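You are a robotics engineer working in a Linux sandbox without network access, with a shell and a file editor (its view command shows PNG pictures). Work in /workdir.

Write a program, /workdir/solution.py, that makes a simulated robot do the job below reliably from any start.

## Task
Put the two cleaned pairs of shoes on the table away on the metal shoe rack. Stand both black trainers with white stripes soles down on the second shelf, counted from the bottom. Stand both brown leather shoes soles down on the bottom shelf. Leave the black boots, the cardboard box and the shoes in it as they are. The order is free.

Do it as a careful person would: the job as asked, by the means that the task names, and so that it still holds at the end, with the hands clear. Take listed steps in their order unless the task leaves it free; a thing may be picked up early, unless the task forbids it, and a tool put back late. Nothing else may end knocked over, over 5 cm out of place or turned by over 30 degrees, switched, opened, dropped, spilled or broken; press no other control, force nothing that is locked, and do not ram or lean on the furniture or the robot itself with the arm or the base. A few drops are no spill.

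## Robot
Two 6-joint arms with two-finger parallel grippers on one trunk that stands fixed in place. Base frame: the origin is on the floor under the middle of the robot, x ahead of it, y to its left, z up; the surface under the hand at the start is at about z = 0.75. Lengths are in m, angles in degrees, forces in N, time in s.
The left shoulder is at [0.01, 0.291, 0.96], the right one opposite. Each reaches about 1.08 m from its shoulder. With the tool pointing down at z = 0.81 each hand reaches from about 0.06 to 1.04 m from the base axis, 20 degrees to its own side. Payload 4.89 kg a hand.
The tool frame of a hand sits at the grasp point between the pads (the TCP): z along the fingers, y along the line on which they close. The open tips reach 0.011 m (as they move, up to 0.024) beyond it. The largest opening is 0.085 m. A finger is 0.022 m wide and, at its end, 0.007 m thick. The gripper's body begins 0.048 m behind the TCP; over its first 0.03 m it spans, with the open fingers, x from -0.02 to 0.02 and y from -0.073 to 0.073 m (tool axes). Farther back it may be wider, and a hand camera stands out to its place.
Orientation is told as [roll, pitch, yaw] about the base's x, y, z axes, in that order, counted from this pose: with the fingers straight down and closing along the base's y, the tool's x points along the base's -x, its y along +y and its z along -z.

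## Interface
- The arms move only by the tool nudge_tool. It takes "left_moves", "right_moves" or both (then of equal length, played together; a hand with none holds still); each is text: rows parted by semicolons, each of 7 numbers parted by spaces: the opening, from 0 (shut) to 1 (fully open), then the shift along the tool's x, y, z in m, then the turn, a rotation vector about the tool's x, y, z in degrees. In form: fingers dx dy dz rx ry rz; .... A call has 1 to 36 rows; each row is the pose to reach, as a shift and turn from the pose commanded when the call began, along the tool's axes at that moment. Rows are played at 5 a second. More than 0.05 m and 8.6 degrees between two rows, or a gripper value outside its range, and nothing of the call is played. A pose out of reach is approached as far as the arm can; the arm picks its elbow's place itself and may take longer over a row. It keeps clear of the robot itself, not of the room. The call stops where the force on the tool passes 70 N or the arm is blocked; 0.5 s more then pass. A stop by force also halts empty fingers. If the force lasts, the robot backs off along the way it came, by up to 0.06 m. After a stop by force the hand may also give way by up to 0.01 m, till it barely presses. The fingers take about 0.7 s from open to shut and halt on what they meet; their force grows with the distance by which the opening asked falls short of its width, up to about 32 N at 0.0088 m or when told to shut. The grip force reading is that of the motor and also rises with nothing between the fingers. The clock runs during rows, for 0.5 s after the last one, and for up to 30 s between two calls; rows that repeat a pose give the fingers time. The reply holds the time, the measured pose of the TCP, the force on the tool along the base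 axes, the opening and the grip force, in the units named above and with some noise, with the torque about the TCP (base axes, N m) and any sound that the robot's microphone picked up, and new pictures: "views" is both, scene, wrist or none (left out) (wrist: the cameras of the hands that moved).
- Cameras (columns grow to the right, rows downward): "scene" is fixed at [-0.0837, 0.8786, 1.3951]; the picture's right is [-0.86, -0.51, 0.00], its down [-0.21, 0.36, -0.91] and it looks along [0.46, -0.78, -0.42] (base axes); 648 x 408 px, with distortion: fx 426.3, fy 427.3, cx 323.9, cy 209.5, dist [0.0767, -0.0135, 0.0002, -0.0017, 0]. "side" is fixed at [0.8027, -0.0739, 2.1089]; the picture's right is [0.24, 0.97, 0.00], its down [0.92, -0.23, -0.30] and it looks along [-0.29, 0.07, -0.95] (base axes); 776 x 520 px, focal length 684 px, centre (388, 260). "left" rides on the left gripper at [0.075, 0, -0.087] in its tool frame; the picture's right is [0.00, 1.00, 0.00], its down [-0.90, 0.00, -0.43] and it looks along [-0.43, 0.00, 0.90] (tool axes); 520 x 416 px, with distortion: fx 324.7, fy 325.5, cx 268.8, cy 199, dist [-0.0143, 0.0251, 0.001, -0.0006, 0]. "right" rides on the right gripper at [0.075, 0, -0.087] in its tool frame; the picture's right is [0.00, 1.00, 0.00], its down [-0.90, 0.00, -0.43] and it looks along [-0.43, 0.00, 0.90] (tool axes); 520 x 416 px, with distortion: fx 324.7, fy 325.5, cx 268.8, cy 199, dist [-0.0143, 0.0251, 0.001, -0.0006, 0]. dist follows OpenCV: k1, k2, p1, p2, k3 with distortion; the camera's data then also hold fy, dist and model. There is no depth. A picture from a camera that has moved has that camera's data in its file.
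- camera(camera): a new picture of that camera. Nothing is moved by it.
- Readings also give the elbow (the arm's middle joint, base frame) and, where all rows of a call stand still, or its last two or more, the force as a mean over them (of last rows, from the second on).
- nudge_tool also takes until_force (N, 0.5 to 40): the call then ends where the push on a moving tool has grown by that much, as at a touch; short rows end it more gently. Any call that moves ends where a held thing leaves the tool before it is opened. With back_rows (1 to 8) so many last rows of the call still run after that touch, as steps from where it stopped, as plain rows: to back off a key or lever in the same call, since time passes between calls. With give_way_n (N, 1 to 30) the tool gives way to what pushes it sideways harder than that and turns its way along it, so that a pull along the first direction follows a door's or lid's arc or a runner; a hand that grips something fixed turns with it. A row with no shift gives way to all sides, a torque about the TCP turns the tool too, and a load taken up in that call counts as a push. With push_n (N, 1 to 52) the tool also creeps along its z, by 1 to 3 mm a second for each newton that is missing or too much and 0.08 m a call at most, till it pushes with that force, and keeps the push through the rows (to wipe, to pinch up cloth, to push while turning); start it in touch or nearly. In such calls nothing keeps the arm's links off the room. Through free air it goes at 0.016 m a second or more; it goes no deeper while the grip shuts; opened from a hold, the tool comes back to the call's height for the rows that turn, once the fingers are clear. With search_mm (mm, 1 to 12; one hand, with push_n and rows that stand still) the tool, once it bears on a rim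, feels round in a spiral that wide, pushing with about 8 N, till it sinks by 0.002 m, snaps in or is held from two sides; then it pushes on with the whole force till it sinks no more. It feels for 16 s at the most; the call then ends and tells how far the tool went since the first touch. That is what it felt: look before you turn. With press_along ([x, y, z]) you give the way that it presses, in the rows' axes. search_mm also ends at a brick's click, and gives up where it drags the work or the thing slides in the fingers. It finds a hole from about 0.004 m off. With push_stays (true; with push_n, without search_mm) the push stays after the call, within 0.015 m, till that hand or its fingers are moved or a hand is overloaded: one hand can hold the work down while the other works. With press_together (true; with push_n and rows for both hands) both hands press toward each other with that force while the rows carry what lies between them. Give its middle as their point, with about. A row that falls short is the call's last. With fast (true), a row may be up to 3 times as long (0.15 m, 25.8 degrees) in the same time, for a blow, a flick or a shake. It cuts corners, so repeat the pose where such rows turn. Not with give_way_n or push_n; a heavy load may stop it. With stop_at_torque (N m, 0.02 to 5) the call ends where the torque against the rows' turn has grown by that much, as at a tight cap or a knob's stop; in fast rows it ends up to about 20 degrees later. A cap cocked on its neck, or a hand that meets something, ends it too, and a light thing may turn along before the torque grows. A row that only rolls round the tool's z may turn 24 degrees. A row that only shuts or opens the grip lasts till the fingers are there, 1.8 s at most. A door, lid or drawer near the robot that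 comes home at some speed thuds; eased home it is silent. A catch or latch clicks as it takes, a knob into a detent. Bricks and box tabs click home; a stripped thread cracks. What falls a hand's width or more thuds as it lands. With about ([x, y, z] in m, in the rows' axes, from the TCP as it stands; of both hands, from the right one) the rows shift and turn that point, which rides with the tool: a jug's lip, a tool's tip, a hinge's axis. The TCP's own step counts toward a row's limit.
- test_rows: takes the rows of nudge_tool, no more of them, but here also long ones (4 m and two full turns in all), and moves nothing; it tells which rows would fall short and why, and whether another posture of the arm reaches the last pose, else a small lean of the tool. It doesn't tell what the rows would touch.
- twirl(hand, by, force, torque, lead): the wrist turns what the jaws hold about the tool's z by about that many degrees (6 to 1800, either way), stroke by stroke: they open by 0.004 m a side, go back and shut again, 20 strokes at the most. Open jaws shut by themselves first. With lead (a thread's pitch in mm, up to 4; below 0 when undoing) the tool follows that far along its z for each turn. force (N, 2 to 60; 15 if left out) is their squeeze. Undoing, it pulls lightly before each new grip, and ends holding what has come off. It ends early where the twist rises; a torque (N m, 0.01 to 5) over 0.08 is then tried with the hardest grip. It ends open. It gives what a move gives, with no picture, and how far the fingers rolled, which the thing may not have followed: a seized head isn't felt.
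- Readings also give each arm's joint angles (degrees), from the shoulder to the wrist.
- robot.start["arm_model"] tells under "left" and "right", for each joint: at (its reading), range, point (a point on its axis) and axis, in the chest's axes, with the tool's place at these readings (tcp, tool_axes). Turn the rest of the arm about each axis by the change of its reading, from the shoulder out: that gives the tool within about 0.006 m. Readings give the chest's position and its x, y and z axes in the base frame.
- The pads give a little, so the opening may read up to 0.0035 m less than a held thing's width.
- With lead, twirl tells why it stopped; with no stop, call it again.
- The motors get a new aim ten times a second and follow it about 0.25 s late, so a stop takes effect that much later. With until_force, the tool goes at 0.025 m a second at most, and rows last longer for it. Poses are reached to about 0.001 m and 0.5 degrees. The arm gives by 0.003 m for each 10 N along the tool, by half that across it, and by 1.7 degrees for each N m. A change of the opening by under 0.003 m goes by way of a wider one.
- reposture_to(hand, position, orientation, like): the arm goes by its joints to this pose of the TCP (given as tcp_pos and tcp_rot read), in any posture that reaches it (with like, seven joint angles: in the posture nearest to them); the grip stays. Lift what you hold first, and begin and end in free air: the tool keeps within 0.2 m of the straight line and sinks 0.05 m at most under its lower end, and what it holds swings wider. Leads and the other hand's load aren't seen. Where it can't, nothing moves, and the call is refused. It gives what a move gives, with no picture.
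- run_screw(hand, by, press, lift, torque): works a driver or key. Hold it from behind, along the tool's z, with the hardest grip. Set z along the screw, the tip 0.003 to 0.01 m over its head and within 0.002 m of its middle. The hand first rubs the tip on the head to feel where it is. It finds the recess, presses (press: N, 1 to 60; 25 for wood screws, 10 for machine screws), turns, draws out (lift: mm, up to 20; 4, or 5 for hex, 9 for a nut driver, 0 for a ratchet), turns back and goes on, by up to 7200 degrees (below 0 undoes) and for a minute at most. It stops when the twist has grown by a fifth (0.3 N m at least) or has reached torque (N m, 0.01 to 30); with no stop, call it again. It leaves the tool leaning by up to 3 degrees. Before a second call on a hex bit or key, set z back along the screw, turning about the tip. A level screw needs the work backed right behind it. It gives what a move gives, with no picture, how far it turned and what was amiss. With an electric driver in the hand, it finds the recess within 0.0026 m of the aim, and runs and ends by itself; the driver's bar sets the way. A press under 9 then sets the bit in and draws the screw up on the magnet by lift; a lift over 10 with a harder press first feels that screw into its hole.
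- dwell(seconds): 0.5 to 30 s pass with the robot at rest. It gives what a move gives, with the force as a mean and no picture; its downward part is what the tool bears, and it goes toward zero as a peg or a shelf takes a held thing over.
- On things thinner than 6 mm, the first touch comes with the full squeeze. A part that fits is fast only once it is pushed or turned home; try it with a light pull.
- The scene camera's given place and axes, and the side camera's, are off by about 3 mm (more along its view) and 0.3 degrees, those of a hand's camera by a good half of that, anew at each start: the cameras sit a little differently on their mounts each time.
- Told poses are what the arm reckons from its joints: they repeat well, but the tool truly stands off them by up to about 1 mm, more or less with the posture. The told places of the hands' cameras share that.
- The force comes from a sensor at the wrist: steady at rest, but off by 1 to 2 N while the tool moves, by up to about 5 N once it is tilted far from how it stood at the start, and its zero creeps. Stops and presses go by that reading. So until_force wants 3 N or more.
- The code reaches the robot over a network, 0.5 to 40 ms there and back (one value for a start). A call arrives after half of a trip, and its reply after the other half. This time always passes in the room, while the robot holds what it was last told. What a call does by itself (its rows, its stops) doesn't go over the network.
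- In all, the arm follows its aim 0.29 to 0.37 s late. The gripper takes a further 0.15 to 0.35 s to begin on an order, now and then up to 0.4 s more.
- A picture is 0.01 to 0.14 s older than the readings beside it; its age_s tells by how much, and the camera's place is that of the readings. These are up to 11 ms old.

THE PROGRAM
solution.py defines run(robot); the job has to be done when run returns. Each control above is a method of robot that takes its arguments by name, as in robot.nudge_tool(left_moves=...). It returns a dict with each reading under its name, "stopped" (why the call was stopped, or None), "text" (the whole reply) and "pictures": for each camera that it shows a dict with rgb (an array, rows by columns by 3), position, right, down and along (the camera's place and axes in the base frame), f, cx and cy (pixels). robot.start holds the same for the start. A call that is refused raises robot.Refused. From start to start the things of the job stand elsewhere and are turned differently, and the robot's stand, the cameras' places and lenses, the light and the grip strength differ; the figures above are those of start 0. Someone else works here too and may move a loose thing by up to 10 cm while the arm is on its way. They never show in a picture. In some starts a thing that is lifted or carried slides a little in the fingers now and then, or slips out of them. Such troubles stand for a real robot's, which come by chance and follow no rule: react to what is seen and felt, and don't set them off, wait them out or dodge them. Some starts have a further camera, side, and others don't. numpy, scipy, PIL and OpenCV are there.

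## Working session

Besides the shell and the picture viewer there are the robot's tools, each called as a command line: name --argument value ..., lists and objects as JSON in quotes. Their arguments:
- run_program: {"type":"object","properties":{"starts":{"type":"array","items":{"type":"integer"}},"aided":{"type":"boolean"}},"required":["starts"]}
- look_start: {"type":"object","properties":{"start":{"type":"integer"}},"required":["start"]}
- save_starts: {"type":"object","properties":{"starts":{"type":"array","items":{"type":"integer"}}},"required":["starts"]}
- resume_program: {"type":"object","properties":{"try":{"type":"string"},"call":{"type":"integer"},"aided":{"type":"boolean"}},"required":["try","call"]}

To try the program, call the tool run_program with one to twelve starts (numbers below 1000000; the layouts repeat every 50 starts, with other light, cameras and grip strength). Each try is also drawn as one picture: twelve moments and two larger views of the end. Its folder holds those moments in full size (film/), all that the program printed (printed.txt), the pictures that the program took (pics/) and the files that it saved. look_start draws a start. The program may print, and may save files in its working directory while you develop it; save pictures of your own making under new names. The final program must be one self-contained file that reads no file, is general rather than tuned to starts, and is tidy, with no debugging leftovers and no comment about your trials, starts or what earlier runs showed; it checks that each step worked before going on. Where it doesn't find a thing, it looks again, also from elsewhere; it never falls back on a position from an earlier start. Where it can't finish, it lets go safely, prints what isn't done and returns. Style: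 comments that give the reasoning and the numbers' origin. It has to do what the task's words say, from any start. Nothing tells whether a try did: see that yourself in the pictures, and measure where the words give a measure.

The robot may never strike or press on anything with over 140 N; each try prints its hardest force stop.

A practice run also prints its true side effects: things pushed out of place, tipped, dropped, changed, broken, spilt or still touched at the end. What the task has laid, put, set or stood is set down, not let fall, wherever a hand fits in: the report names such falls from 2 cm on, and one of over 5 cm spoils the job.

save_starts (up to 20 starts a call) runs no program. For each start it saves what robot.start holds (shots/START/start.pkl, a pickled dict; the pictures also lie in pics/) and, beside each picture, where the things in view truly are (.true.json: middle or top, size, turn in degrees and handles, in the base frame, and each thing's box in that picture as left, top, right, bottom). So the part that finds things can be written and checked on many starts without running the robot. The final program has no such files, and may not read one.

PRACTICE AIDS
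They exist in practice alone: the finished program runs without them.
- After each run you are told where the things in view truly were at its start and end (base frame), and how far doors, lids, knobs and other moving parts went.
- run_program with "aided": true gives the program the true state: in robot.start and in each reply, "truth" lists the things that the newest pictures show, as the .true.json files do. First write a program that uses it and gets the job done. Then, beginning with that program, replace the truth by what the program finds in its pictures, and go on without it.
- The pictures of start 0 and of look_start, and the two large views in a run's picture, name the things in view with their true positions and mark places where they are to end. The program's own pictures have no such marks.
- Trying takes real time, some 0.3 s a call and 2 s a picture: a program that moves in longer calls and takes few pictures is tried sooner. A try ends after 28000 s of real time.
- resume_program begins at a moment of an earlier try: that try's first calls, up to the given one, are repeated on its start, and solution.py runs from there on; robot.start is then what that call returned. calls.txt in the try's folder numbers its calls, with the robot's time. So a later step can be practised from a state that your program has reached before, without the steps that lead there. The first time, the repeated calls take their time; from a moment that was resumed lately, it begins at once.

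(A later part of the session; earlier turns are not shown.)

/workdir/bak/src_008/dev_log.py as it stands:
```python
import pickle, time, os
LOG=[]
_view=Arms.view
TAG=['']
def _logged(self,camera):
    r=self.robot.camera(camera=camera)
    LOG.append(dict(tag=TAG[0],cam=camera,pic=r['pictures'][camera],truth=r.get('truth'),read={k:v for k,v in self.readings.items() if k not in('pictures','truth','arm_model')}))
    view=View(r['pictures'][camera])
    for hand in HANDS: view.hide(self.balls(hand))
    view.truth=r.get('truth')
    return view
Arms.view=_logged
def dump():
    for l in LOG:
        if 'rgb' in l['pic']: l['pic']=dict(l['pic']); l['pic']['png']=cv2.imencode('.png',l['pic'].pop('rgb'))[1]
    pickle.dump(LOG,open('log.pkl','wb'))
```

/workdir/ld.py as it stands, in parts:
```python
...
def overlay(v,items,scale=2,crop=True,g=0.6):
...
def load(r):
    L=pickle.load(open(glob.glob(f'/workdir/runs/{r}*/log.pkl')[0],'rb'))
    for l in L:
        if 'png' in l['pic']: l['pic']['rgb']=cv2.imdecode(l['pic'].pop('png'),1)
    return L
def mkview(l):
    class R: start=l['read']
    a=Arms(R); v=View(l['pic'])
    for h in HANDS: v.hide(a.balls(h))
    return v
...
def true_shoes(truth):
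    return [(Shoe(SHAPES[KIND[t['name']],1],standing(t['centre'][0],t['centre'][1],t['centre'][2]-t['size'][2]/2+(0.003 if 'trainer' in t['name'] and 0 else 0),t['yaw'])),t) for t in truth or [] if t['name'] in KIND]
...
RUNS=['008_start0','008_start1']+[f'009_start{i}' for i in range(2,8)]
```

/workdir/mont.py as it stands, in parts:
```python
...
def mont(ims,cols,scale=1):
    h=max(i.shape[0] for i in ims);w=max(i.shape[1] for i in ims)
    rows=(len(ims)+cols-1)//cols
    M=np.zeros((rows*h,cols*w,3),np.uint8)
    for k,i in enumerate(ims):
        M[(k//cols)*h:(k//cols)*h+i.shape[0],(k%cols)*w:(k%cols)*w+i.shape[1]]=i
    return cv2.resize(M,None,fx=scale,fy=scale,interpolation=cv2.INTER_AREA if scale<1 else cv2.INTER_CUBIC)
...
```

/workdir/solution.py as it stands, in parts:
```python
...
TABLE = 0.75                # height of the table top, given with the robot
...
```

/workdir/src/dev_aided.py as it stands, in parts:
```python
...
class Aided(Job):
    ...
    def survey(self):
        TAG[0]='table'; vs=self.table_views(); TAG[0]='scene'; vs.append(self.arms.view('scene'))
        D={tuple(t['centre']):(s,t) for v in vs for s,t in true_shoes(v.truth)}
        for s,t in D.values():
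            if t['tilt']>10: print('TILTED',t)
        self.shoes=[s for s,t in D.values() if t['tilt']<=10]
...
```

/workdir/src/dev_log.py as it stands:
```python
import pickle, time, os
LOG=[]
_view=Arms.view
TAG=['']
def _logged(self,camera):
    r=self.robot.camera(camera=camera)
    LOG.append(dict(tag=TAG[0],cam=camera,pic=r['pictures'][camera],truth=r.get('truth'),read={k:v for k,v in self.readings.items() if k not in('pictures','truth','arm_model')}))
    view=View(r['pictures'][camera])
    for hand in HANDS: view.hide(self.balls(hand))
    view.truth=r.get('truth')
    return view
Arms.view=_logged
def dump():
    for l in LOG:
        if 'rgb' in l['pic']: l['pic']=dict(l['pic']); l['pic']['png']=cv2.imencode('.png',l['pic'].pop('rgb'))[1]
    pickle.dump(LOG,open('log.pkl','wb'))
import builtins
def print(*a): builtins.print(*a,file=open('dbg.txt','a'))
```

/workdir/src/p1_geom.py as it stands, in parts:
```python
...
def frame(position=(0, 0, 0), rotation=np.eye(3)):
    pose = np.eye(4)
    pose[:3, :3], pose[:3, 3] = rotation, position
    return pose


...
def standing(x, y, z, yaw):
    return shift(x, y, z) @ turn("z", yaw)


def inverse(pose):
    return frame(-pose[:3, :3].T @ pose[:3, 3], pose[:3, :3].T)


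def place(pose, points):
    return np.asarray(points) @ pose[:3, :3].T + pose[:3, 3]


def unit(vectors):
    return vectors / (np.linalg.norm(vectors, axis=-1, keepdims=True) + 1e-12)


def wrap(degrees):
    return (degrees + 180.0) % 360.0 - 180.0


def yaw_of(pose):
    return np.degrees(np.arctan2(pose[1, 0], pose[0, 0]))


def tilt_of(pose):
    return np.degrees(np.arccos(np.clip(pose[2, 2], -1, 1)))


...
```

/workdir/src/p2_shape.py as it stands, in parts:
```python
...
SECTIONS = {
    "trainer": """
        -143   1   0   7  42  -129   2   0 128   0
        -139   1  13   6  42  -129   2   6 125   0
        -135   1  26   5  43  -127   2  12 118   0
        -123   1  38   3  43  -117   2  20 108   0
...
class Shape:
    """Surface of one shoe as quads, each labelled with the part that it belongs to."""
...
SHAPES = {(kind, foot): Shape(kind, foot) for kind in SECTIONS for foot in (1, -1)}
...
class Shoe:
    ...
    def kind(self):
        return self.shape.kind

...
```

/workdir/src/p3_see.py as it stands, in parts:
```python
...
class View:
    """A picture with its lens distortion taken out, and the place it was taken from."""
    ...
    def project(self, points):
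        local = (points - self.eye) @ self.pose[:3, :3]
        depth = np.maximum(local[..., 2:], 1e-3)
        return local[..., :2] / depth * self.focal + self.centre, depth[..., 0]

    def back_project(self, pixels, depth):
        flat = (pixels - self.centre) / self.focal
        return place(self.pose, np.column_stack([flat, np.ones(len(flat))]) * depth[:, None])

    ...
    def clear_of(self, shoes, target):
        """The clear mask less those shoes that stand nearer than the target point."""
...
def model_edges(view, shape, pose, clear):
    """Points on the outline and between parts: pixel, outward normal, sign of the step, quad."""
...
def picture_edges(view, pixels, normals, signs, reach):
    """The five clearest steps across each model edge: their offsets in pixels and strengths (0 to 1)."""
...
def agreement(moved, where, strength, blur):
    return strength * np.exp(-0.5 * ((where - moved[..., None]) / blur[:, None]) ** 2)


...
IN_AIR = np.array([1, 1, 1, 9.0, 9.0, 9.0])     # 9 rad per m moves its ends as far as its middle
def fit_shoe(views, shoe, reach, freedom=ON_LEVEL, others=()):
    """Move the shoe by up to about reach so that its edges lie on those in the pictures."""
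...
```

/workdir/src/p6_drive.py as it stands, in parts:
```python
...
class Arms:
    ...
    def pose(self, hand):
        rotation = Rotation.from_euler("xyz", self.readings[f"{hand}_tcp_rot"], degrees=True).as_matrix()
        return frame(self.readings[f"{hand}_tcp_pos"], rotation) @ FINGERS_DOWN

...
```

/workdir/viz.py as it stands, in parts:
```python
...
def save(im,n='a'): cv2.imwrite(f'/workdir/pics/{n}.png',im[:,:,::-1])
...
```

```bash
cd /workdir && cat > t.py <<'E'
from ld import *
rng=np.random.default_rng(1)
def feet(L):
    pass
for r in RUNS:
    L=load(r); out=[]
    for l in L:
        if l['tag']!='pre': continue
        v=mkview(l); h=l['cam']; tcp=np.array(l['read'][h+'_tcp_pos']); T=[s for s,t in true_shoes(l['truth'])]
        if not T: out.append('none'); continue
        s=min(T,key=lambda s:np.linalg.norm(place(s.pose,(-.1,0,.1))-tcp)); s.pose[2,3]=TABLE
        p0=s.pose@standing(*rng.normal(0,.004,2),0,rng.normal(0,2))
        F=[fit_shoe([v],Shoe(SHAPES[s.kind,f],p0),0.012) for f in(1,-1)]; f=max(F,key=lambda s:s.match)
        d=place(inverse(s.pose)@f.pose,(-.08,0,0))-(-.08,0,0)
        W=max(fit_shoe([v],Shoe(f.shape,s.pose@standing(*(unit(rng.normal(0,1,2))*rng.uniform(.03,.09)),0,rng.normal(0,10))),0.012).match for k in range(6))
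        out.append(f'{s.kind[0]}{f.match:.2f}({W:.2f}):{d[0]*1000:.0f},{d[1]*1000:.0f}/{wrap(yaw_of(f.pose)-yaw_of(s.pose)):.0f}')
    print(r[-1],*out)
E
python3 t.py
```

```text
0 l0.63(0.45):-2,-0/0 l0.53(0.23):-0,-1/1 t0.73(0.33):-2,-1/-1 t0.60(0.42):1,4/-1 l0.50(0.27):9,1/0 l0.51(0.33):-1,-3/-3 t0.74(0.40):-3,-1/0 t0.65(0.33):1,1/0
1 t0.64(0.38):0,-0/0 l0.52(0.46):-3,0/1 l0.50(0.34):-1,-4/-2 t0.76(0.28):-2,1/1 t0.62(0.25):2,1/1 t0.61(0.22):0,1/0
2 t0.69(0.37):-5,-1/-0 l0.50(0.38):-2,-1/1 l0.48(0.25):22,-6/3 t0.74(0.30):-5,1/0 t0.63(0.25):-5,2/-0
3 t0.70(0.39):-3,2/-1 l0.60(0.49):-2,1/1 l0.68(0.46):-1,0/1 t0.70(0.49):-2,-0/-0 t0.67(0.36):-3,-1/-0
4 l0.53(0.43):-5,-3/-0 l0.47(0.32):-6,-6/-2 t0.69(0.40):-0,0/-0 t0.62(0.20):-3,-1/0 t0.71(0.40):-0,-1/-0 t0.63(0.37):-1,-1/1
5 t0.61(0.25):-2,-1/0 l0.55(0.49):-2,-1/0 l0.57(0.34):-1,2/0 l0.53(0.36):-3,1/0 t0.74(0.21):-2,0/0 t0.64(0.28):-3,-1/0
6 l0.55(0.33):-3,-1/-0 t0.61(0.29):1,-2/-1 l0.54(0.36):-3,-4/-1 t0.66(0.43):0,1/0 t0.64(0.30):-1,-1/-0
7 t0.65(0.31):-2,-2/0 l0.53(0.30):-2,-2/1 l0.50(0.27):-4,-5/-3 t0.77(0.29):-1,-1/0 t0.68(0.34):-2,-1/0
```

```bash
cd /workdir && cat > t2.py <<'E'
from ld import *
import sys
def desc(E,p,sh):
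    D=inverse(E)@p; c=np.array([0,0,sh.height/2]); d=(place(D,c)-c)*1000; a=Rotation.from_matrix(D[:3,:3]).as_rotvec(degrees=True)
    return f'{d.round().astype(int)} {a.round().astype(int)}'
for r in RUNS[:1]+RUNS[3:4]:
    L=load(r)
    for i,l in enumerate(L):
        if l['tag'] not in('closed','lifted','entry','load','down'): continue
        if i>44: break
        E=l['expect']; vs=[mkview(l)]+([mkview(L[i-1])] if l['tag']=='load' else [])
        F=[fit_shoe(vs,Shoe(SHAPES[l['kind'],f],E),0.015,IN_AIR) for f in(1,-1)]; f=max(F,key=lambda s:s.match)
        c=[t for s,t in true_shoes(l['truth']) if np.linalg.norm(t['centre']-f.middle)<.09]
        H=c[0]['size'][2] if c else 0
        tr=f"{((c[0]['centre']-place(E,(0,0,H/2)))@E[:3,:3]*1000).round().astype(int)} yaw{wrap(c[0]['yaw']-yaw_of(E)):.0f} tilt{c[0]['tilt']}" if c else ''
        print(r[-1],l['kind'][0],f"{l['tag']:7s}",f'{f.match:.2f}',desc(E,f.pose,f.shape),f'tilt{tilt_of(f.pose):.0f}','|',tr)
E
python3 t2.py
```

```text
0 l closed  0.64 [-1 -5  3] [-1  1  1] tilt1 | [ 0 -5 -1] yaw-1 tilt0
0 l lifted  0.66 [-1 -6  3] [-2  1  0] tilt2 | [-2 -8  0] yaw-3 tilt2
0 l down    0.63 [-2 -8  3] [-4  2 -1] tilt4 | [-2 -9 -1] yaw-3 tilt3
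0 l closed  0.53 [-2  0  0] [-3  2  1] tilt3 | [ 0 -3  2] yaw2 tilt5
0 l lifted  0.56 [ 0 -4  0] [-4  1  1] tilt4 | [ 0 -3  2] yaw1 tilt5
0 l entry   0.64 [ 0 -3 -1] [-5  2  2] tilt5 | [ 0 -4  2] yaw1 tilt7
0 l load    0.62 [-1 -4  2] [-6  1  0] tilt6 | [ 0 -4  2] yaw1 tilt7
0 l down    0.64 [-1 -5  2] [1 0 1] tilt1 | [-1 -4  2] yaw1 tilt6
0 t closed  0.79 [ 0 -5 -1] [1 1 1] tilt1 | [ 1 -2  0] yaw2 tilt0
0 t lifted  0.80 [-1 -2 -2] [-1  2  1] tilt2 | [ 1 -1 -4] yaw2 tilt2
0 t down    0.76 [ 1 -2 -1] [0 1 1] tilt1 | [ 1  0 -2] yaw2 tilt1
0 t closed  0.81 [ 0 -5  3] [ 2  0 -2] tilt2 | [ 1 -1  0] yaw2 tilt0
0 t lifted  0.81 [ 0 -6  4] [ 1  0 -2] tilt1 | [ 1 -2 -1] yaw2 tilt3
0 t entry   0.80 [ 0 -6  4] [ 1  0 -2] tilt3 | [ 0 -1 -1] yaw2 tilt2
0 t load    0.78 [ 1 -1 -1] [2 2 2] tilt2 | [ 0 -2 -1] yaw2 tilt2
0 t down    0.79 [ 5 -1  2] [-3 -2  1] tilt4 | [ 7 -1 -5] yaw3 tilt6
0 l closed  0.62 [ 1 -5 -3] [ 0  1 -1] tilt2 | [ 0 -1  2] yaw-0 tilt1
0 l lifted  0.53 [ 0  3 -6] [-3  0 -1] tilt3 | [ -2   5 -33] yaw2 tilt3
0 l down    0.41 [ 0  4 -5] [-2 -1 -1] tilt3 | [ -2   6 -33] yaw2 tilt1
0 l closed  0.52 [0 1 3] [1 1 2] tilt2 | [1 2 4] yaw3 tilt5
0 l lifted  0.60 [0 1 2] [2 2 2] tilt2 | [0 2 3] yaw3 tilt6
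0 l entry   0.78 [ 0 -8  2] [ 1  1 -2] tilt2 | [2 2 4] yaw3 tilt7
0 l load    0.63 [ 1 -8 -1] [ 1  2 -1] tilt1 | [2 2 4] yaw3 tilt7
0 l down    0.68 [ 2 -7 -1] [-3  2 -1] tilt3 | [1 2 4] yaw3 tilt6
3 t closed  0.79 [-2 -3  2] [ 1 -1 -1] tilt2 | [2 0 1] yaw3 tilt1
3 t lifted  0.77 [-1 -2  4] [ 1 -1  0] tilt2 | [ 1 -1 -2] yaw3 tilt4
3 t entry   0.77 [-1 -2  4] [ 1 -1  0] tilt4 | [ 0  0 -1] yaw3 tilt2
3 t load    0.73 [-3  1 -1] [-3  3  2] tilt2 | [ 0  0 -1] yaw3 tilt3
3 t down    0.75 [-2 -4  1] [ 0  1 -1] tilt1 | [1 2 0] yaw4 tilt3
3 l closed  0.58 [ 1  6 -1] [4 2 0] tilt4 | [0 3 3] yaw-1 tilt5
3 l lifted  0.66 [1 5 0] [4 2 0] tilt4 | [1 3 3] yaw-1 tilt6
3 l entry   0.76 [0 3 0] [ 4  2 -2] tilt4 | [0 3 3] yaw-1 tilt6
3 l load    0.68 [-1  4  4] [ 6  0 -1] tilt6 | [0 3 3] yaw-1 tilt7
3 l down    0.72 [ 0  3 -1] [ 5  2 -1] tilt5 | [0 2 2] yaw-1 tilt6
3 l closed  0.72 [ 2 -1 -1] [-4  1  2] tilt4 | [ 1 -2  3] yaw2 tilt4
3 l lifted  0.70 [ 3 -1 -2] [-4  1  2] tilt4 | [ 1 -2  3] yaw2 tilt5
3 l entry   0.65 [ 2  0 -5] [-7  3  2] tilt7 | [ 2 -2 -3] yaw1 tilt6
3 l load    0.64 [ 1 -3 -3] [-7  2  0] tilt7 | [ 2 -2 -3] yaw1 tilt6
3 l down    0.70 [ 1 -2 -4] [-6  2  1] tilt6 | [ 1 -3 -2] yaw1 tilt6
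3 t closed  0.68 [-2 -5 -6] [ 1 -2 -2] tilt3 | [-2 -4  0] yaw-2 tilt0
3 t lifted  0.67 [-1 -4 -7] [ 1 -2 -2] tilt3 | [-2 -4 -3] yaw-2 tilt2
3 t down    0.63 [-2 -4 -6] [ 0 -1 -2] tilt2 | [-2 -5 -2] yaw-2 tilt0
3 t closed  0.76 [ 1 -2 -5] [0 1 0] tilt1 | [2 4 2] yaw3 tilt3
3 t lifted  0.76 [ 1 -3 -5] [0 2 0] tilt2 | [2 4 1] yaw3 tilt3
3 t entry   0.75 [ 1 -7 -1] [0 0 0] tilt3 | [1 5 1] yaw3 tilt4
3 t load    0.70 [-1  4  1] [-6  1  4] tilt7 | [1 5 1] yaw3 tilt4
3 t down    0.76 [ 1 -6  3] [ 0 -2 -2] tilt2 | [4 7 0] yaw4 tilt2
```

```bash
cd /workdir && grep -c "no look" runs/00[89]*/printed.txt; cat > t.py <<'E'
from ld import *
rng=np.random.default_rng(1)
res={'l':[],'t':[]}
for r in RUNS:
    L=load(r); out=[]
    for l in L:
        if l['tag']!='pre': continue
        v=mkview(l); h=l['cam']; tcp=np.array(l['read'][h+'_tcp_pos']); T=[s for s,t in true_shoes(l['truth'])]
        s=min(T,key=lambda s:np.linalg.norm(place(s.pose,(-.1,0,.1))-tcp)); s.pose[2,3]=TABLE
        p0=s.pose@standing(*rng.normal(0,.002,2),0,rng.normal(0,.7))
        F=[fit_shoe([v],Shoe(SHAPES[s.kind,f],p0),0.004) for f in(1,-1)]; f=max(F,key=lambda s:s.match)
        d=place(inverse(s.pose)@f.pose,(-.08,0,0))-(-.08,0,0)
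        W=[fit_shoe([v],Shoe(f.shape,s.pose@standing(*(unit(rng.normal(0,1,2))*rng.uniform(.02,.1)),0,rng.normal(0,10))),0.004).match for k in range(12)]
        res[s.kind[0]].append((f.match,W))
        if s.kind=='leather': out.append(f'{s.kind[0]}{f.match:.2f}({max(W):.2f}):{d[0]*1000:.0f},{d[1]*1000:.0f}/{wrap(yaw_of(f.pose)-yaw_of(s.pose)):.0f}')
    print(r[-1],*out)
for k,x in res.items(): print(k,np.percentile([a for a,b in x],[0,10,50]).round(2),np.percentile([b for a,b in x],[50,90,97,100]).round(2))
ims=[]
for r,k in (('008_start0',4),('009_start2',2),('009_start4',1),('009_start7',2)):
    L=load(r); l=[l for l in L if l['tag']=='pre'][k]; v=mkview(l);h=l['cam']; tcp=np.array(l['read'][h+'_tcp_pos']); T=[s for s,t in true_shoes(l['truth'])]
    s=min(T,key=lambda s:np.linalg.norm(place(s.pose,(-.1,0,.1))-tcp)); ims.append(overlay(v,[(SHAPES[s.kind,-1],s.pose)]))
save(mont(ims,4))
E
python3 t.py
```

```text
runs/008_start0/printed.txt:0
runs/008_start1/printed.txt:0
runs/009_start2/printed.txt:0
runs/009_start3/printed.txt:0
runs/009_start4/printed.txt:0
runs/009_start5/printed.txt:0
runs/009_start6/printed.txt:0
runs/009_start7/printed.txt:0
0 l0.63(0.38):-2,-0/0 l0.53(0.26):-0,-1/1 l0.51(0.46):-1,1/0 l0.50(0.23):-0,-3/-2
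1 l0.53(0.48):-3,0/1 l0.50(0.45):-0,-4/-2
2 l0.51(0.36):-2,-1/1 l0.43(0.36):-3,-4/-0
3 l0.58(0.41):-1,1/-0 l0.67(0.46):-0,0/0
4 l0.53(0.34):-5,-3/1 l0.43(0.41):-3,-6/1
5 l0.55(0.31):-2,-0/0 l0.57(0.36):0,2/0 l0.52(0.27):-2,1/0
6 l0.56(0.32):-3,-1/0 l0.53(0.39):-3,-4/-0
7 l0.54(0.30):-2,-2/0 l0.47(0.33):-1,-5/1
l [0.43 0.46 0.53] [0.22 0.32 0.38 0.48]
t [0.59 0.61 0.67] [0.19 0.3  0.39 0.5 ]
```

View /workdir/pics/a.png

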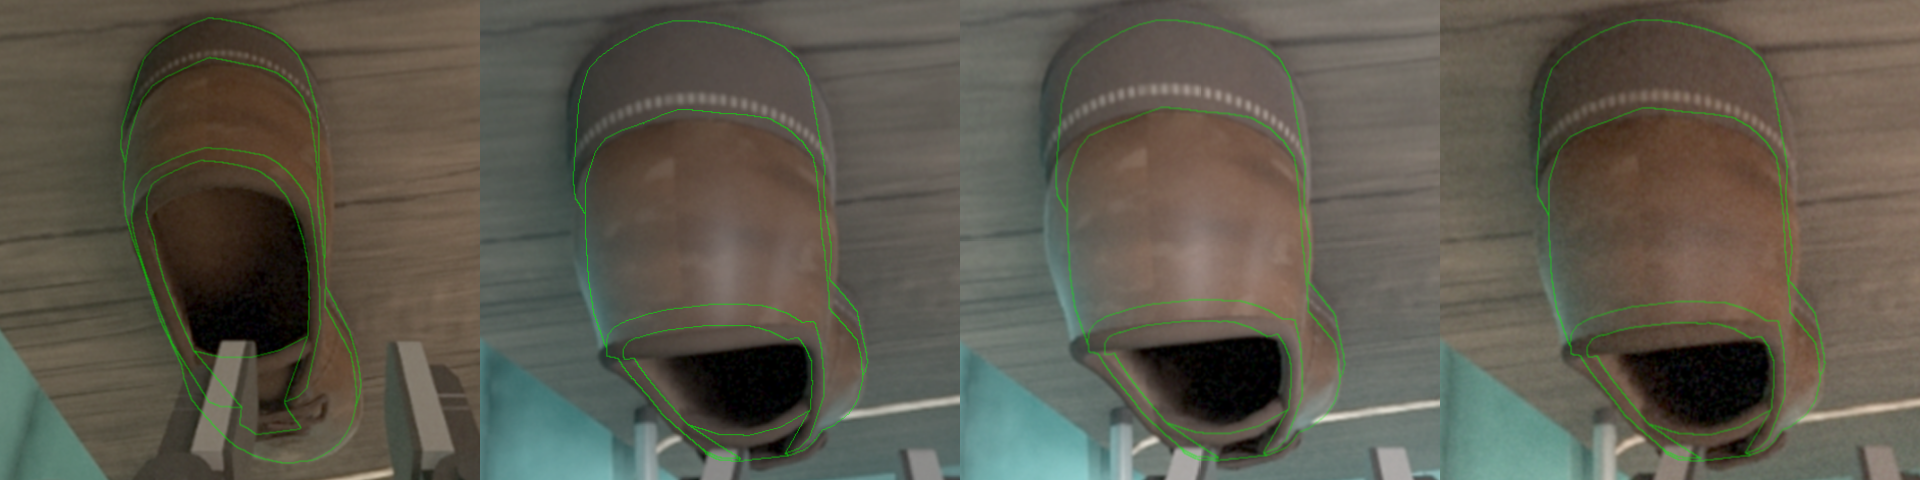

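```bash
cd /workdir
cat shapefit.py
```

```text
from ld import *
import sys,time
def fitshape(kind,pics,pose0,iters=8):
    T0=np.array(SECTIONS[kind].split(),float).reshape(-1,10); T=T0.copy()
    def mk(T):
        SECTIONS[kind]=' '.join(map(str,T.ravel())); return Shape(kind,1)
    views=[View(p) for p in pics]; base=[v.pose.copy() for v in views]
    for v in views:
        v.clear[235:,:165]=0; v.clear[235:,375:]=0
    free=np.ones(T.shape,bool); free[[0,-1],2]=False; free[0,7]=False; free[10:,7]=False; free[:,9]=False; free[6,9]=True
    free[3:-3,0]=False; free[[3,4,5,8,10,11,12,13],5]=False
    ij=np.argwhere(free); mount=np.zeros(6); pose=pose0.copy()
    # smoothness of change
    D=[]
    for c in range(10):
        for r in range(len(T)-1):
            a=np.zeros(T.shape);a[r,c]=1;a[r+1,c]=-1
            if free[r,c] and free[r+1,c]: D.append(a[free]*(3 if c in(1,6) else 0.7))
    D=np.array(D)
    for it in range(iters):
        sh=mk(T); dq=[]
        for i,j in ij:
            U=T.copy();U[i,j]+=0.2; dq.append((mk(U).quads-sh.quads)/0.2)
        dq=np.array(dq); mk(T)
        A=[];b=[];W=[];ms=[]
        for v,B in zip(views,base):
            v.pose=B@frame(mount[:3],Rotation.from_rotvec(mount[3:]).as_matrix()); v.eye=v.pose[:3,3]
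            px,n,s,q=model_edges(v,sh,pose,v.clear)
            cp,cd=v.project(place(pose,sh.quads[q])); w=1/(np.linalg.norm(cp-px[:,None],axis=2)+0.5)**2; w/=w.sum(1,keepdims=True)
            depth=(cd*w).sum(1); P=v.back_project(px,depth); sc=depth/v.focal[0]
            pc=np.column_stack([n,-np.sum(n*(px-v.centre)/v.focal,1)]); push=pc@v.pose[:3,:3].T
            Pc=place(inverse(v.pose),P)
            where,st=picture_edges(v,px,n,s,8); where=where*sc[:,None]
            sig=np.full(len(px),[0.003,0.0025,0.002,0.002,0.0015,0.0015,0.0012,0.0012,0.0012,0.0012][it])
            a=agreement(np.zeros(len(px)),where,st,sig); ms.append(a.max(1).mean()); a/=a.sum(1,keepdims=True)+0.3
            J=np.einsum('pnkc,nk,nc->np',dq[:,q],w,push@pose[:3,:3])
            A.append(np.hstack([J,-pc/1000,-np.cross(Pc,pc)/300])); W.append(a.sum(1)); b.append((a*where).sum(1)/(a.sum(1)+1e-9))
        A=np.vstack(A)*1000;b=np.concatenate(b)*1000;W=np.concatenate(W)
        n=len(ij); H=A.T@(A*W[:,None]); g=A.T@(W*b)
        Pr=np.zeros_like(H); Pr[:n,:n]=0.6*np.eye(n)+2*D.T@D; Pr[n:,n:]=np.eye(6)*8
        cur=np.concatenate([(T-T0)[free],mount[:3]*1000,mount[3:]*300])
        d=np.linalg.solve(H+Pr,g-Pr@cur); T[free]+=d[:n]; mount+=np.r_[d[n:n+3]/1000,d[n+3:]/300]
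        T[:,3]=np.maximum(T[:,3],0)
        print(it,np.mean(ms).round(3),(mount[:3]*1000).round(1),np.degrees(mount[3:]).round(2))
    T=T.round(); txt='\n'+'\n'.join('        '+''.join(f'{int(x):{w}d}' for x,w in zip(r,(4,4,4,4,4,6,4,4,4,4))) for r in T)
    print(txt); SECTIONS[kind]=txt
    return Shape(kind,1),views,txt
A=load('004_start1')[:18];B=load('005_start1')[:18]
ims=[];src=open('src/p2_shape.py').read()
for kind,L,pose,show in (('leather',A,standing(0.525,0.009,.75,-84),('-84,-25','0,42','-84,25','96,30')),('trainer',B,standing(0.53,0.296,.75,38),('38,-25','-52,45','38,25','128,30'))):
    old=SECTIONS[kind]
    sh,views,txt=fitshape(kind,[l['pic'] for l in L],pose,10)
    src=src.replace(old,txt)
    tags=[l['tag'] for l in L]
    ims+=[overlay(views[tags.index(k)],[(sh,pose)]) for k in show]
open('p2_fitted.py','w').write(src)
save(mont(ims,4))
```

```bash
cd /workdir && cat > shapefit2.py <<'E'
from ld import *
import sys,time
def gather(kind):
    items=[]
    for r in RUNS:
        L=load(r); tv=[mkview(l) for l in L[2:4]]; start={tuple(t['centre']):s for l in L[2:5] for s,t in true_shoes(l['truth']) if s.kind==kind}
        feet={}
        for c,s in start.items():
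            s.pose[2,3]=TABLE; feet[c]=max((fit_shoe(tv,Shoe(SHAPES[kind,f],s.pose),.008) for f in(1,-1)),key=lambda s:s.match).shape.foot
        for i,l in enumerate(L):
            if l['tag'] not in('table','pre'): continue
            A=[(s,t) for s,t in true_shoes(l['truth'])]
            for s,t in A:
                if s.kind!=kind or s.pose[2,3]>.8: continue
                v=mkview(l); s.pose[2,3]=TABLE; v.clear=v.clear_of([o for o,_ in A if o is not s],s.middle)
                f=feet.get(tuple(t['centre']))
                if f is None:
                    F=[fit_shoe([v],Shoe(SHAPES[kind,f],s.pose),.006) for f in(1,-1)]
                    if abs(F[0].match-F[1].match)<.04: continue
                    f=max(F,key=lambda s:s.match).shape.foot
                n=len(model_edges(v,SHAPES[kind,f],s.pose,v.clear)[0])
                if n>120: items.append((v,s.pose,f,r+l['cam']))
    r,pose={'leather':('004_start1',standing(0.525,0.009,.75,-84)),'trainer':('005_start1',standing(0.53,0.296,.75,38))}[kind]
    for l in load(r)[:18]:
        v=View(l['pic']); v.clear[235:,:165]=0; v.clear[235:,375:]=0; items.append((v,pose,1,'008_start1'+l['cam']))
    return items
def fitshape(kind,items,iters=10):
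    T0=np.array(SECTIONS[kind].split(),float).reshape(-1,10); T=T0.copy()
    def mk(T,f=1):
        SECTIONS[kind]=' '.join(map(str,T.ravel())); return Shape(kind,f)
    base=[v.pose.copy() for v,*_ in items]; ids=sorted({i[3] for i in items})
    free=np.ones(T.shape,bool); free[[0,-1],2]=False; free[0,7]=False; free[10:,7]=False; free[:,9]=False; free[6,9]=True
    free[3:-3,0]=False; free[[3,4,5,8,10,11,12,13],5]=False
    ij=np.argwhere(free); mount=np.zeros((len(ids),6)); D=[]; n=len(ij)
    for c in range(10):
        for r in range(len(T)-1):
            a=np.zeros(T.shape);a[r,c]=1;a[r+1,c]=-1
            if free[r,c] and free[r+1,c]: D.append(a[free]*(3 if c in(1,6) else 0.7))
    D=np.array(D); N=n+mount.size
    for it in range(iters):
        S={f:mk(T,f) for f in(1,-1)}; dq=[]
        for i,j in ij:
            U=T.copy();U[i,j]+=0.2; dq.append((mk(U).quads-S[1].quads)/0.2)
        dq=np.array(dq); mk(T); H=np.zeros((N,N)); g=np.zeros(N); ms=[]
        for (v,pose,f,id_),B in zip(items,base):
            k=ids.index(id_); m=mount[k]; sh=S[f]
            v.pose=B@frame(m[:3],Rotation.from_rotvec(m[3:]).as_matrix()); v.eye=v.pose[:3,3]
            px,nr,s,q=model_edges(v,sh,pose,v.clear)
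            cp,cd=v.project(place(pose,sh.quads[q])); w=1/(np.linalg.norm(cp-px[:,None],axis=2)+0.5)**2; w/=w.sum(1,keepdims=True)
            depth=(cd*w).sum(1); P=v.back_project(px,depth); sc=depth/v.focal[0]
            pc=np.column_stack([nr,-np.sum(nr*(px-v.centre)/v.focal,1)]); push=pc@v.pose[:3,:3].T
            Pc=place(inverse(v.pose),P)
            where,st=picture_edges(v,px,nr,s,int(np.clip(.008/np.median(sc),5,25))); where=where*sc[:,None]
            sig=np.hypot(sc,[0.004,0.0035,0.003,0.0025,0.002,0.002,0.0015,0.0012,0.0012,0.0012][it])
            a=agreement(np.zeros(len(px)),where,st,sig); ms.append(agreement(np.zeros(len(px)),where,st,np.hypot(1.2*sc,.0012)).max(1).mean()); a/=a.sum(1,keepdims=True)+0.3
            A=np.zeros((len(px),N)); A[:,:n]=np.einsum('pnkc,nk,nc->np',dq[:,q],w,(push@pose[:3,:3])*(1,f,1))
            A[:,n+6*k:n+6*k+6]=np.hstack([-pc/1000,-np.cross(Pc,pc)/500]); A*=1000
            W=a.sum(1)/(1+(sc*1000)**2); b=1000*(a*where).sum(1)/(a.sum(1)+1e-9); H+=A.T@(A*W[:,None]); g+=A.T@(W*b)
        Pr=np.zeros_like(H); Pr[:n,:n]=0.6*np.eye(n)+2*D.T@D; Pr[n:,n:]=np.eye(mount.size)*10
        cur=np.concatenate([(T-T0)[free],(mount*(1000,1000,1000,500,500,500)).ravel()])
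        d=np.linalg.solve(H+Pr,g-Pr@cur); T[free]+=d[:n]; mount+=d[n:].reshape(-1,6)/(1000,1000,1000,500,500,500)
        T[:,3]=np.maximum(T[:,3],0)
        print(it,np.mean(ms).round(3),end='; ')
    print('\nmount mean',(mount[:,:3].mean(0)*1000).round(1),np.degrees(mount[:,3:].mean(0)).round(2),'sd',(mount[:,:3].std(0)*1000).round(1),np.degrees(mount[:,3:].std(0)).round(2))
    T=T.round(); txt='\n'+'\n'.join('        '+''.join(f'{int(x):{w}d}' for x,w in zip(r,(4,4,4,4,4,6,4,4,4,4))) for r in T)
    print(txt); return txt
kind=sys.argv[1]; items=gather(kind); print(len(items)); open(f'fit_{kind}.txt','w').write(fitshape(kind,items))
E
export OMP_NUM_THREADS=1; python3 shapefit2.py leather > p0.txt & python3 shapefit2.py trainer > p1.txt; wait; cat p0.txt p1.txt
```

```text
65
0 0.555; 1 0.565; 2 0.572; 3 0.581; 4 0.589; 5 0.597; 6 0.603; 7 0.61; 8 0.614; 9 0.617; 
mount mean [0.1 0.4 0.3] [-0.04  0.02  0.  ] sd [0.4 0.6 0.7] [0.06 0.07 0.05]

        -133   1   0   1  24  -123   2   0  86   0
        -130   1  12   1  24  -122   2   8  84   0
        -123   1  26   2  23  -123   2  13  80   0
        -115   1  31   0  25  -113   1  18  82   0
        -100   2  35   0  25  -100   1  21  76   0
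         -80   3  36   0  25   -80   1  22  73   0
         -52   4  35   0  23   -51   1  20  78   3
         -22   6  34   6  20   -22   1   9  84   0
           0   6  37   7  20     0   2  10  80   0
          47   1  46   6  18    45   0   9  58   0
          75  -2  45   6  17    70  -1   0  54   0
         100  -5  39   9  16    90  -2   0  47   0
         118  -7  27  12  16   100  -3   0  43   0
         129  -7  12  12  16   105  -3   0  41   0
         132  -7   0  13  16   108  -3   0  39   0
85
0 0.597; 1 0.638; 2 0.65; 3 0.658; 4 0.663; 5 0.668; 6 0.671; 7 0.674; 8 0.676; 9 0.678; 
mount mean [ 0.3  0.5 -0. ] [-0.07  0.03  0.03] sd [0.6 0.9 0.7] [0.09 0.07 0.09]

        -143   1   0   7  42  -132   2   0 129   0
        -140   1  13   7  42  -132   2   3 126   0
        -134   1  26   6  43  -128   2  12 119   0
        -123   1  38   3  44  -117   2  20 109   0
        -105   1  43   0  40  -103   1  23 101   0
         -85   1  44   0  39   -85   1  24  95   0
         -52   3  41   0  35   -44   1  19 109   3
         -26   5  40   0  33   -27   1  10 115   0
           0   7  44   0  31     0   0  10 107   0
          45   2  55   0  27    41  -1   8  81   0
          80  -2  54   2  26    75  -2   0  72   0
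         110  -5  46  10  29   100  -3   0  67   0
         130  -7  28  16  34   112  -4   0  61   0
         142  -7  15  20  28   118  -4   0  57   0
         146  -7   0  22  25   118  -3   0  55   0
```

```bash
cd /workdir && python3 - <<'E'
from ld import *
s=open('src/p2_shape.py').read()
for k in SECTIONS: s=s.replace(SECTIONS[k],open(f'fit_{k}.txt').read())
s=s.replace("24  -123   2   0  86","24  -124   2   0  85").replace("24  -122   2   8  84","24  -123   2   8  84").replace("23  -123   2  13  80","23  -121   2  13  82")
open('src/p2_shape.py','w').write(s)
E
python3 t.py
```

```text
0 l0.62(0.34):-1,-0/-1 l0.53(0.25):0,-0/1 l0.58(0.39):2,1/0 l0.50(0.23):0,-1/-0
1 l0.55(0.45):-2,1/0 l0.50(0.37):1,-3/-0
2 l0.54(0.39):-1,-1/0 l0.45(0.38):-2,-3/-0
3 l0.64(0.39):0,1/0 l0.69(0.44):1,1/0
4 l0.56(0.34):-4,-2/0 l0.48(0.37):-3,0/-1
5 l0.59(0.30):-1,0/0 l0.63(0.39):2,2/0 l0.58(0.28):-2,1/-0
6 l0.56(0.33):-2,-1/-0 l0.55(0.38):-2,-4/-1
7 l0.55(0.32):-1,-1/0 l0.49(0.32):-1,-4/1
l [0.45 0.49 0.55] [0.22 0.32 0.38 0.45]
t [0.64 0.65 0.7 ] [0.19 0.3  0.37 0.51]
```

View /workdir/pics/a.png

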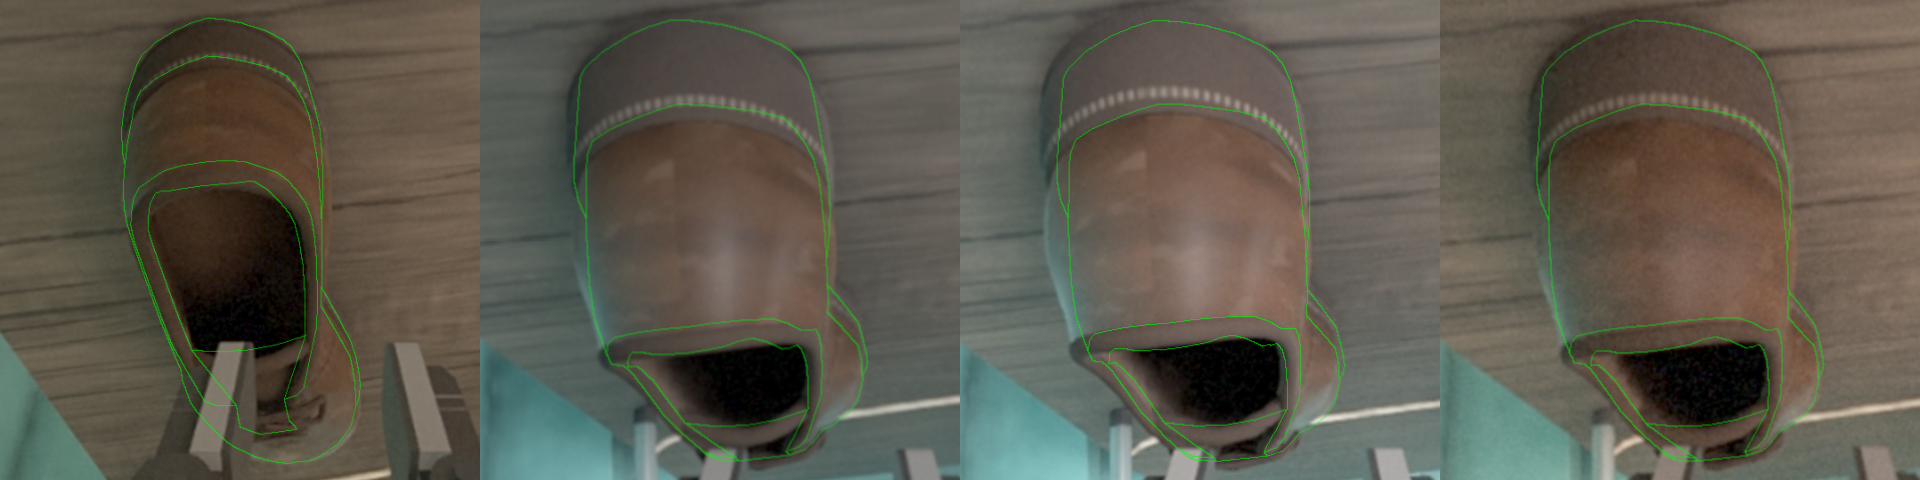

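```bash
cd /workdir && ls -la . src && wc -l src/*.py && cat build.sh
```

```text
.:
total 180
drwxr-xr-x  9 agent agent  4096 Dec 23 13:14 .
drwxr-xr-x 22 root  root   4096 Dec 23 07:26 ..
-rw-r--r--  1 agent agent    40 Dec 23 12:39 .gitignore
drwxr-xr-x  2 agent agent  4096 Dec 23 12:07 __pycache__
drwxr-xr-x  3 agent agent  4096 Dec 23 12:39 bak
-rw-r--r--  1 agent agent  3449 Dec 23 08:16 base.py
-rwxr-xr-x  1 agent agent   229 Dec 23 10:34 build.sh
-rw-r--r--  1 agent agent  1286 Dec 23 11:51 dbg.py
-rw-r--r--  1 agent agent   765 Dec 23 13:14 fit_leather.txt
-rw-r--r--  1 agent agent   765 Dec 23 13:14 fit_trainer.txt
-rw-r--r--  1 agent agent  1954 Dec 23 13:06 ld.py
-rw-r--r--  1 agent agent   685 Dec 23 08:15 mont.py
-rw-r--r--  1 agent agent   938 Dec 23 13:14 p0.txt
-rw-r--r--  1 agent agent   941 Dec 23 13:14 p1.txt
-rw-r--r--  1 agent agent  6027 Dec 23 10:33 p2_fitted.py
drwxr-xr-x  2 agent agent  4096 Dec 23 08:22 pics
-rw-r--r--  1 agent agent   794 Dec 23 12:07 plantest.py
drwxr-xr-x 15 agent agent  4096 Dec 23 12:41 runs
-rw-r--r--  1 agent agent  3364 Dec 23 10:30 shapefit.py
-rw-r--r--  1 agent agent  4593 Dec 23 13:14 shapefit2.py
drwxr-xr-x 32 agent agent  4096 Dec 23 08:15 shots
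-rw-r--r--  1 agent agent 55804 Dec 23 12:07 solution.py
drwxr-xr-x  2 agent agent  4096 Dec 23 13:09 src
drwxr-xr-x  3 agent agent  4096 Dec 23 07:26 start0
-rw-r--r--  1 agent agent   622 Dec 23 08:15 summ.py
-rw-r--r--  1 agent agent  1503 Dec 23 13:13 t.py
-rw-r--r--  1 agent agent  1023 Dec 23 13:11 t2.py
-rw-r--r--  1 agent agent  2129 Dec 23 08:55 viz.py

src:
total 84
drwxr-xr-x 2 agent agent  4096 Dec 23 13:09 .
drwxr-xr-x 9 agent agent  4096 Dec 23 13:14 ..
-rw-r--r-- 1 agent agent  2895 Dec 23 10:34 dev_aided.py
-rw-r--r-- 1 agent agent   714 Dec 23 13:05 dev_log.py
-rw-r--r-- 1 agent agent  2152 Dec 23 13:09 p1_geom.py
-rw-r--r-- 1 agent agent  6027 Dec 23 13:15 p2_shape.py
-rw-r--r-- 1 agent agent  9523 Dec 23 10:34 p3_see.py
-rw-r--r-- 1 agent agent  7797 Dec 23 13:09 p4_find.py
-rw-r--r-- 1 agent agent 11780 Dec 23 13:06 p5_room.py
-rw-r--r-- 1 agent agent  3817 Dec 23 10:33 p6_drive.py
-rw-r--r-- 1 agent agent 10924 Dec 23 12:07 p7_plan.py
-rw-r--r-- 1 agent agent  7686 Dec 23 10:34 p8_job.py
   44 src/dev_aided.py
   18 src/dev_log.py
   78 src/p1_geom.py
  112 src/p2_shape.py
  165 src/p3_see.py
  136 src/p4_find.py
  223 src/p5_room.py
   85 src/p6_drive.py
  202 src/p7_plan.py
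  173 src/p8_job.py
 1236 total
#!/bin/bash
cd /workdir
cat src/p[0-9]*.py > solution.py
case $1 in
 final) ;;
 log) cat src/dev_log.py src/dev_run.py >> solution.py;;
 *) cat src/dev_log.py src/dev_$1.py >> solution.py;;
esac
python3 -m py_compile solution.py
```

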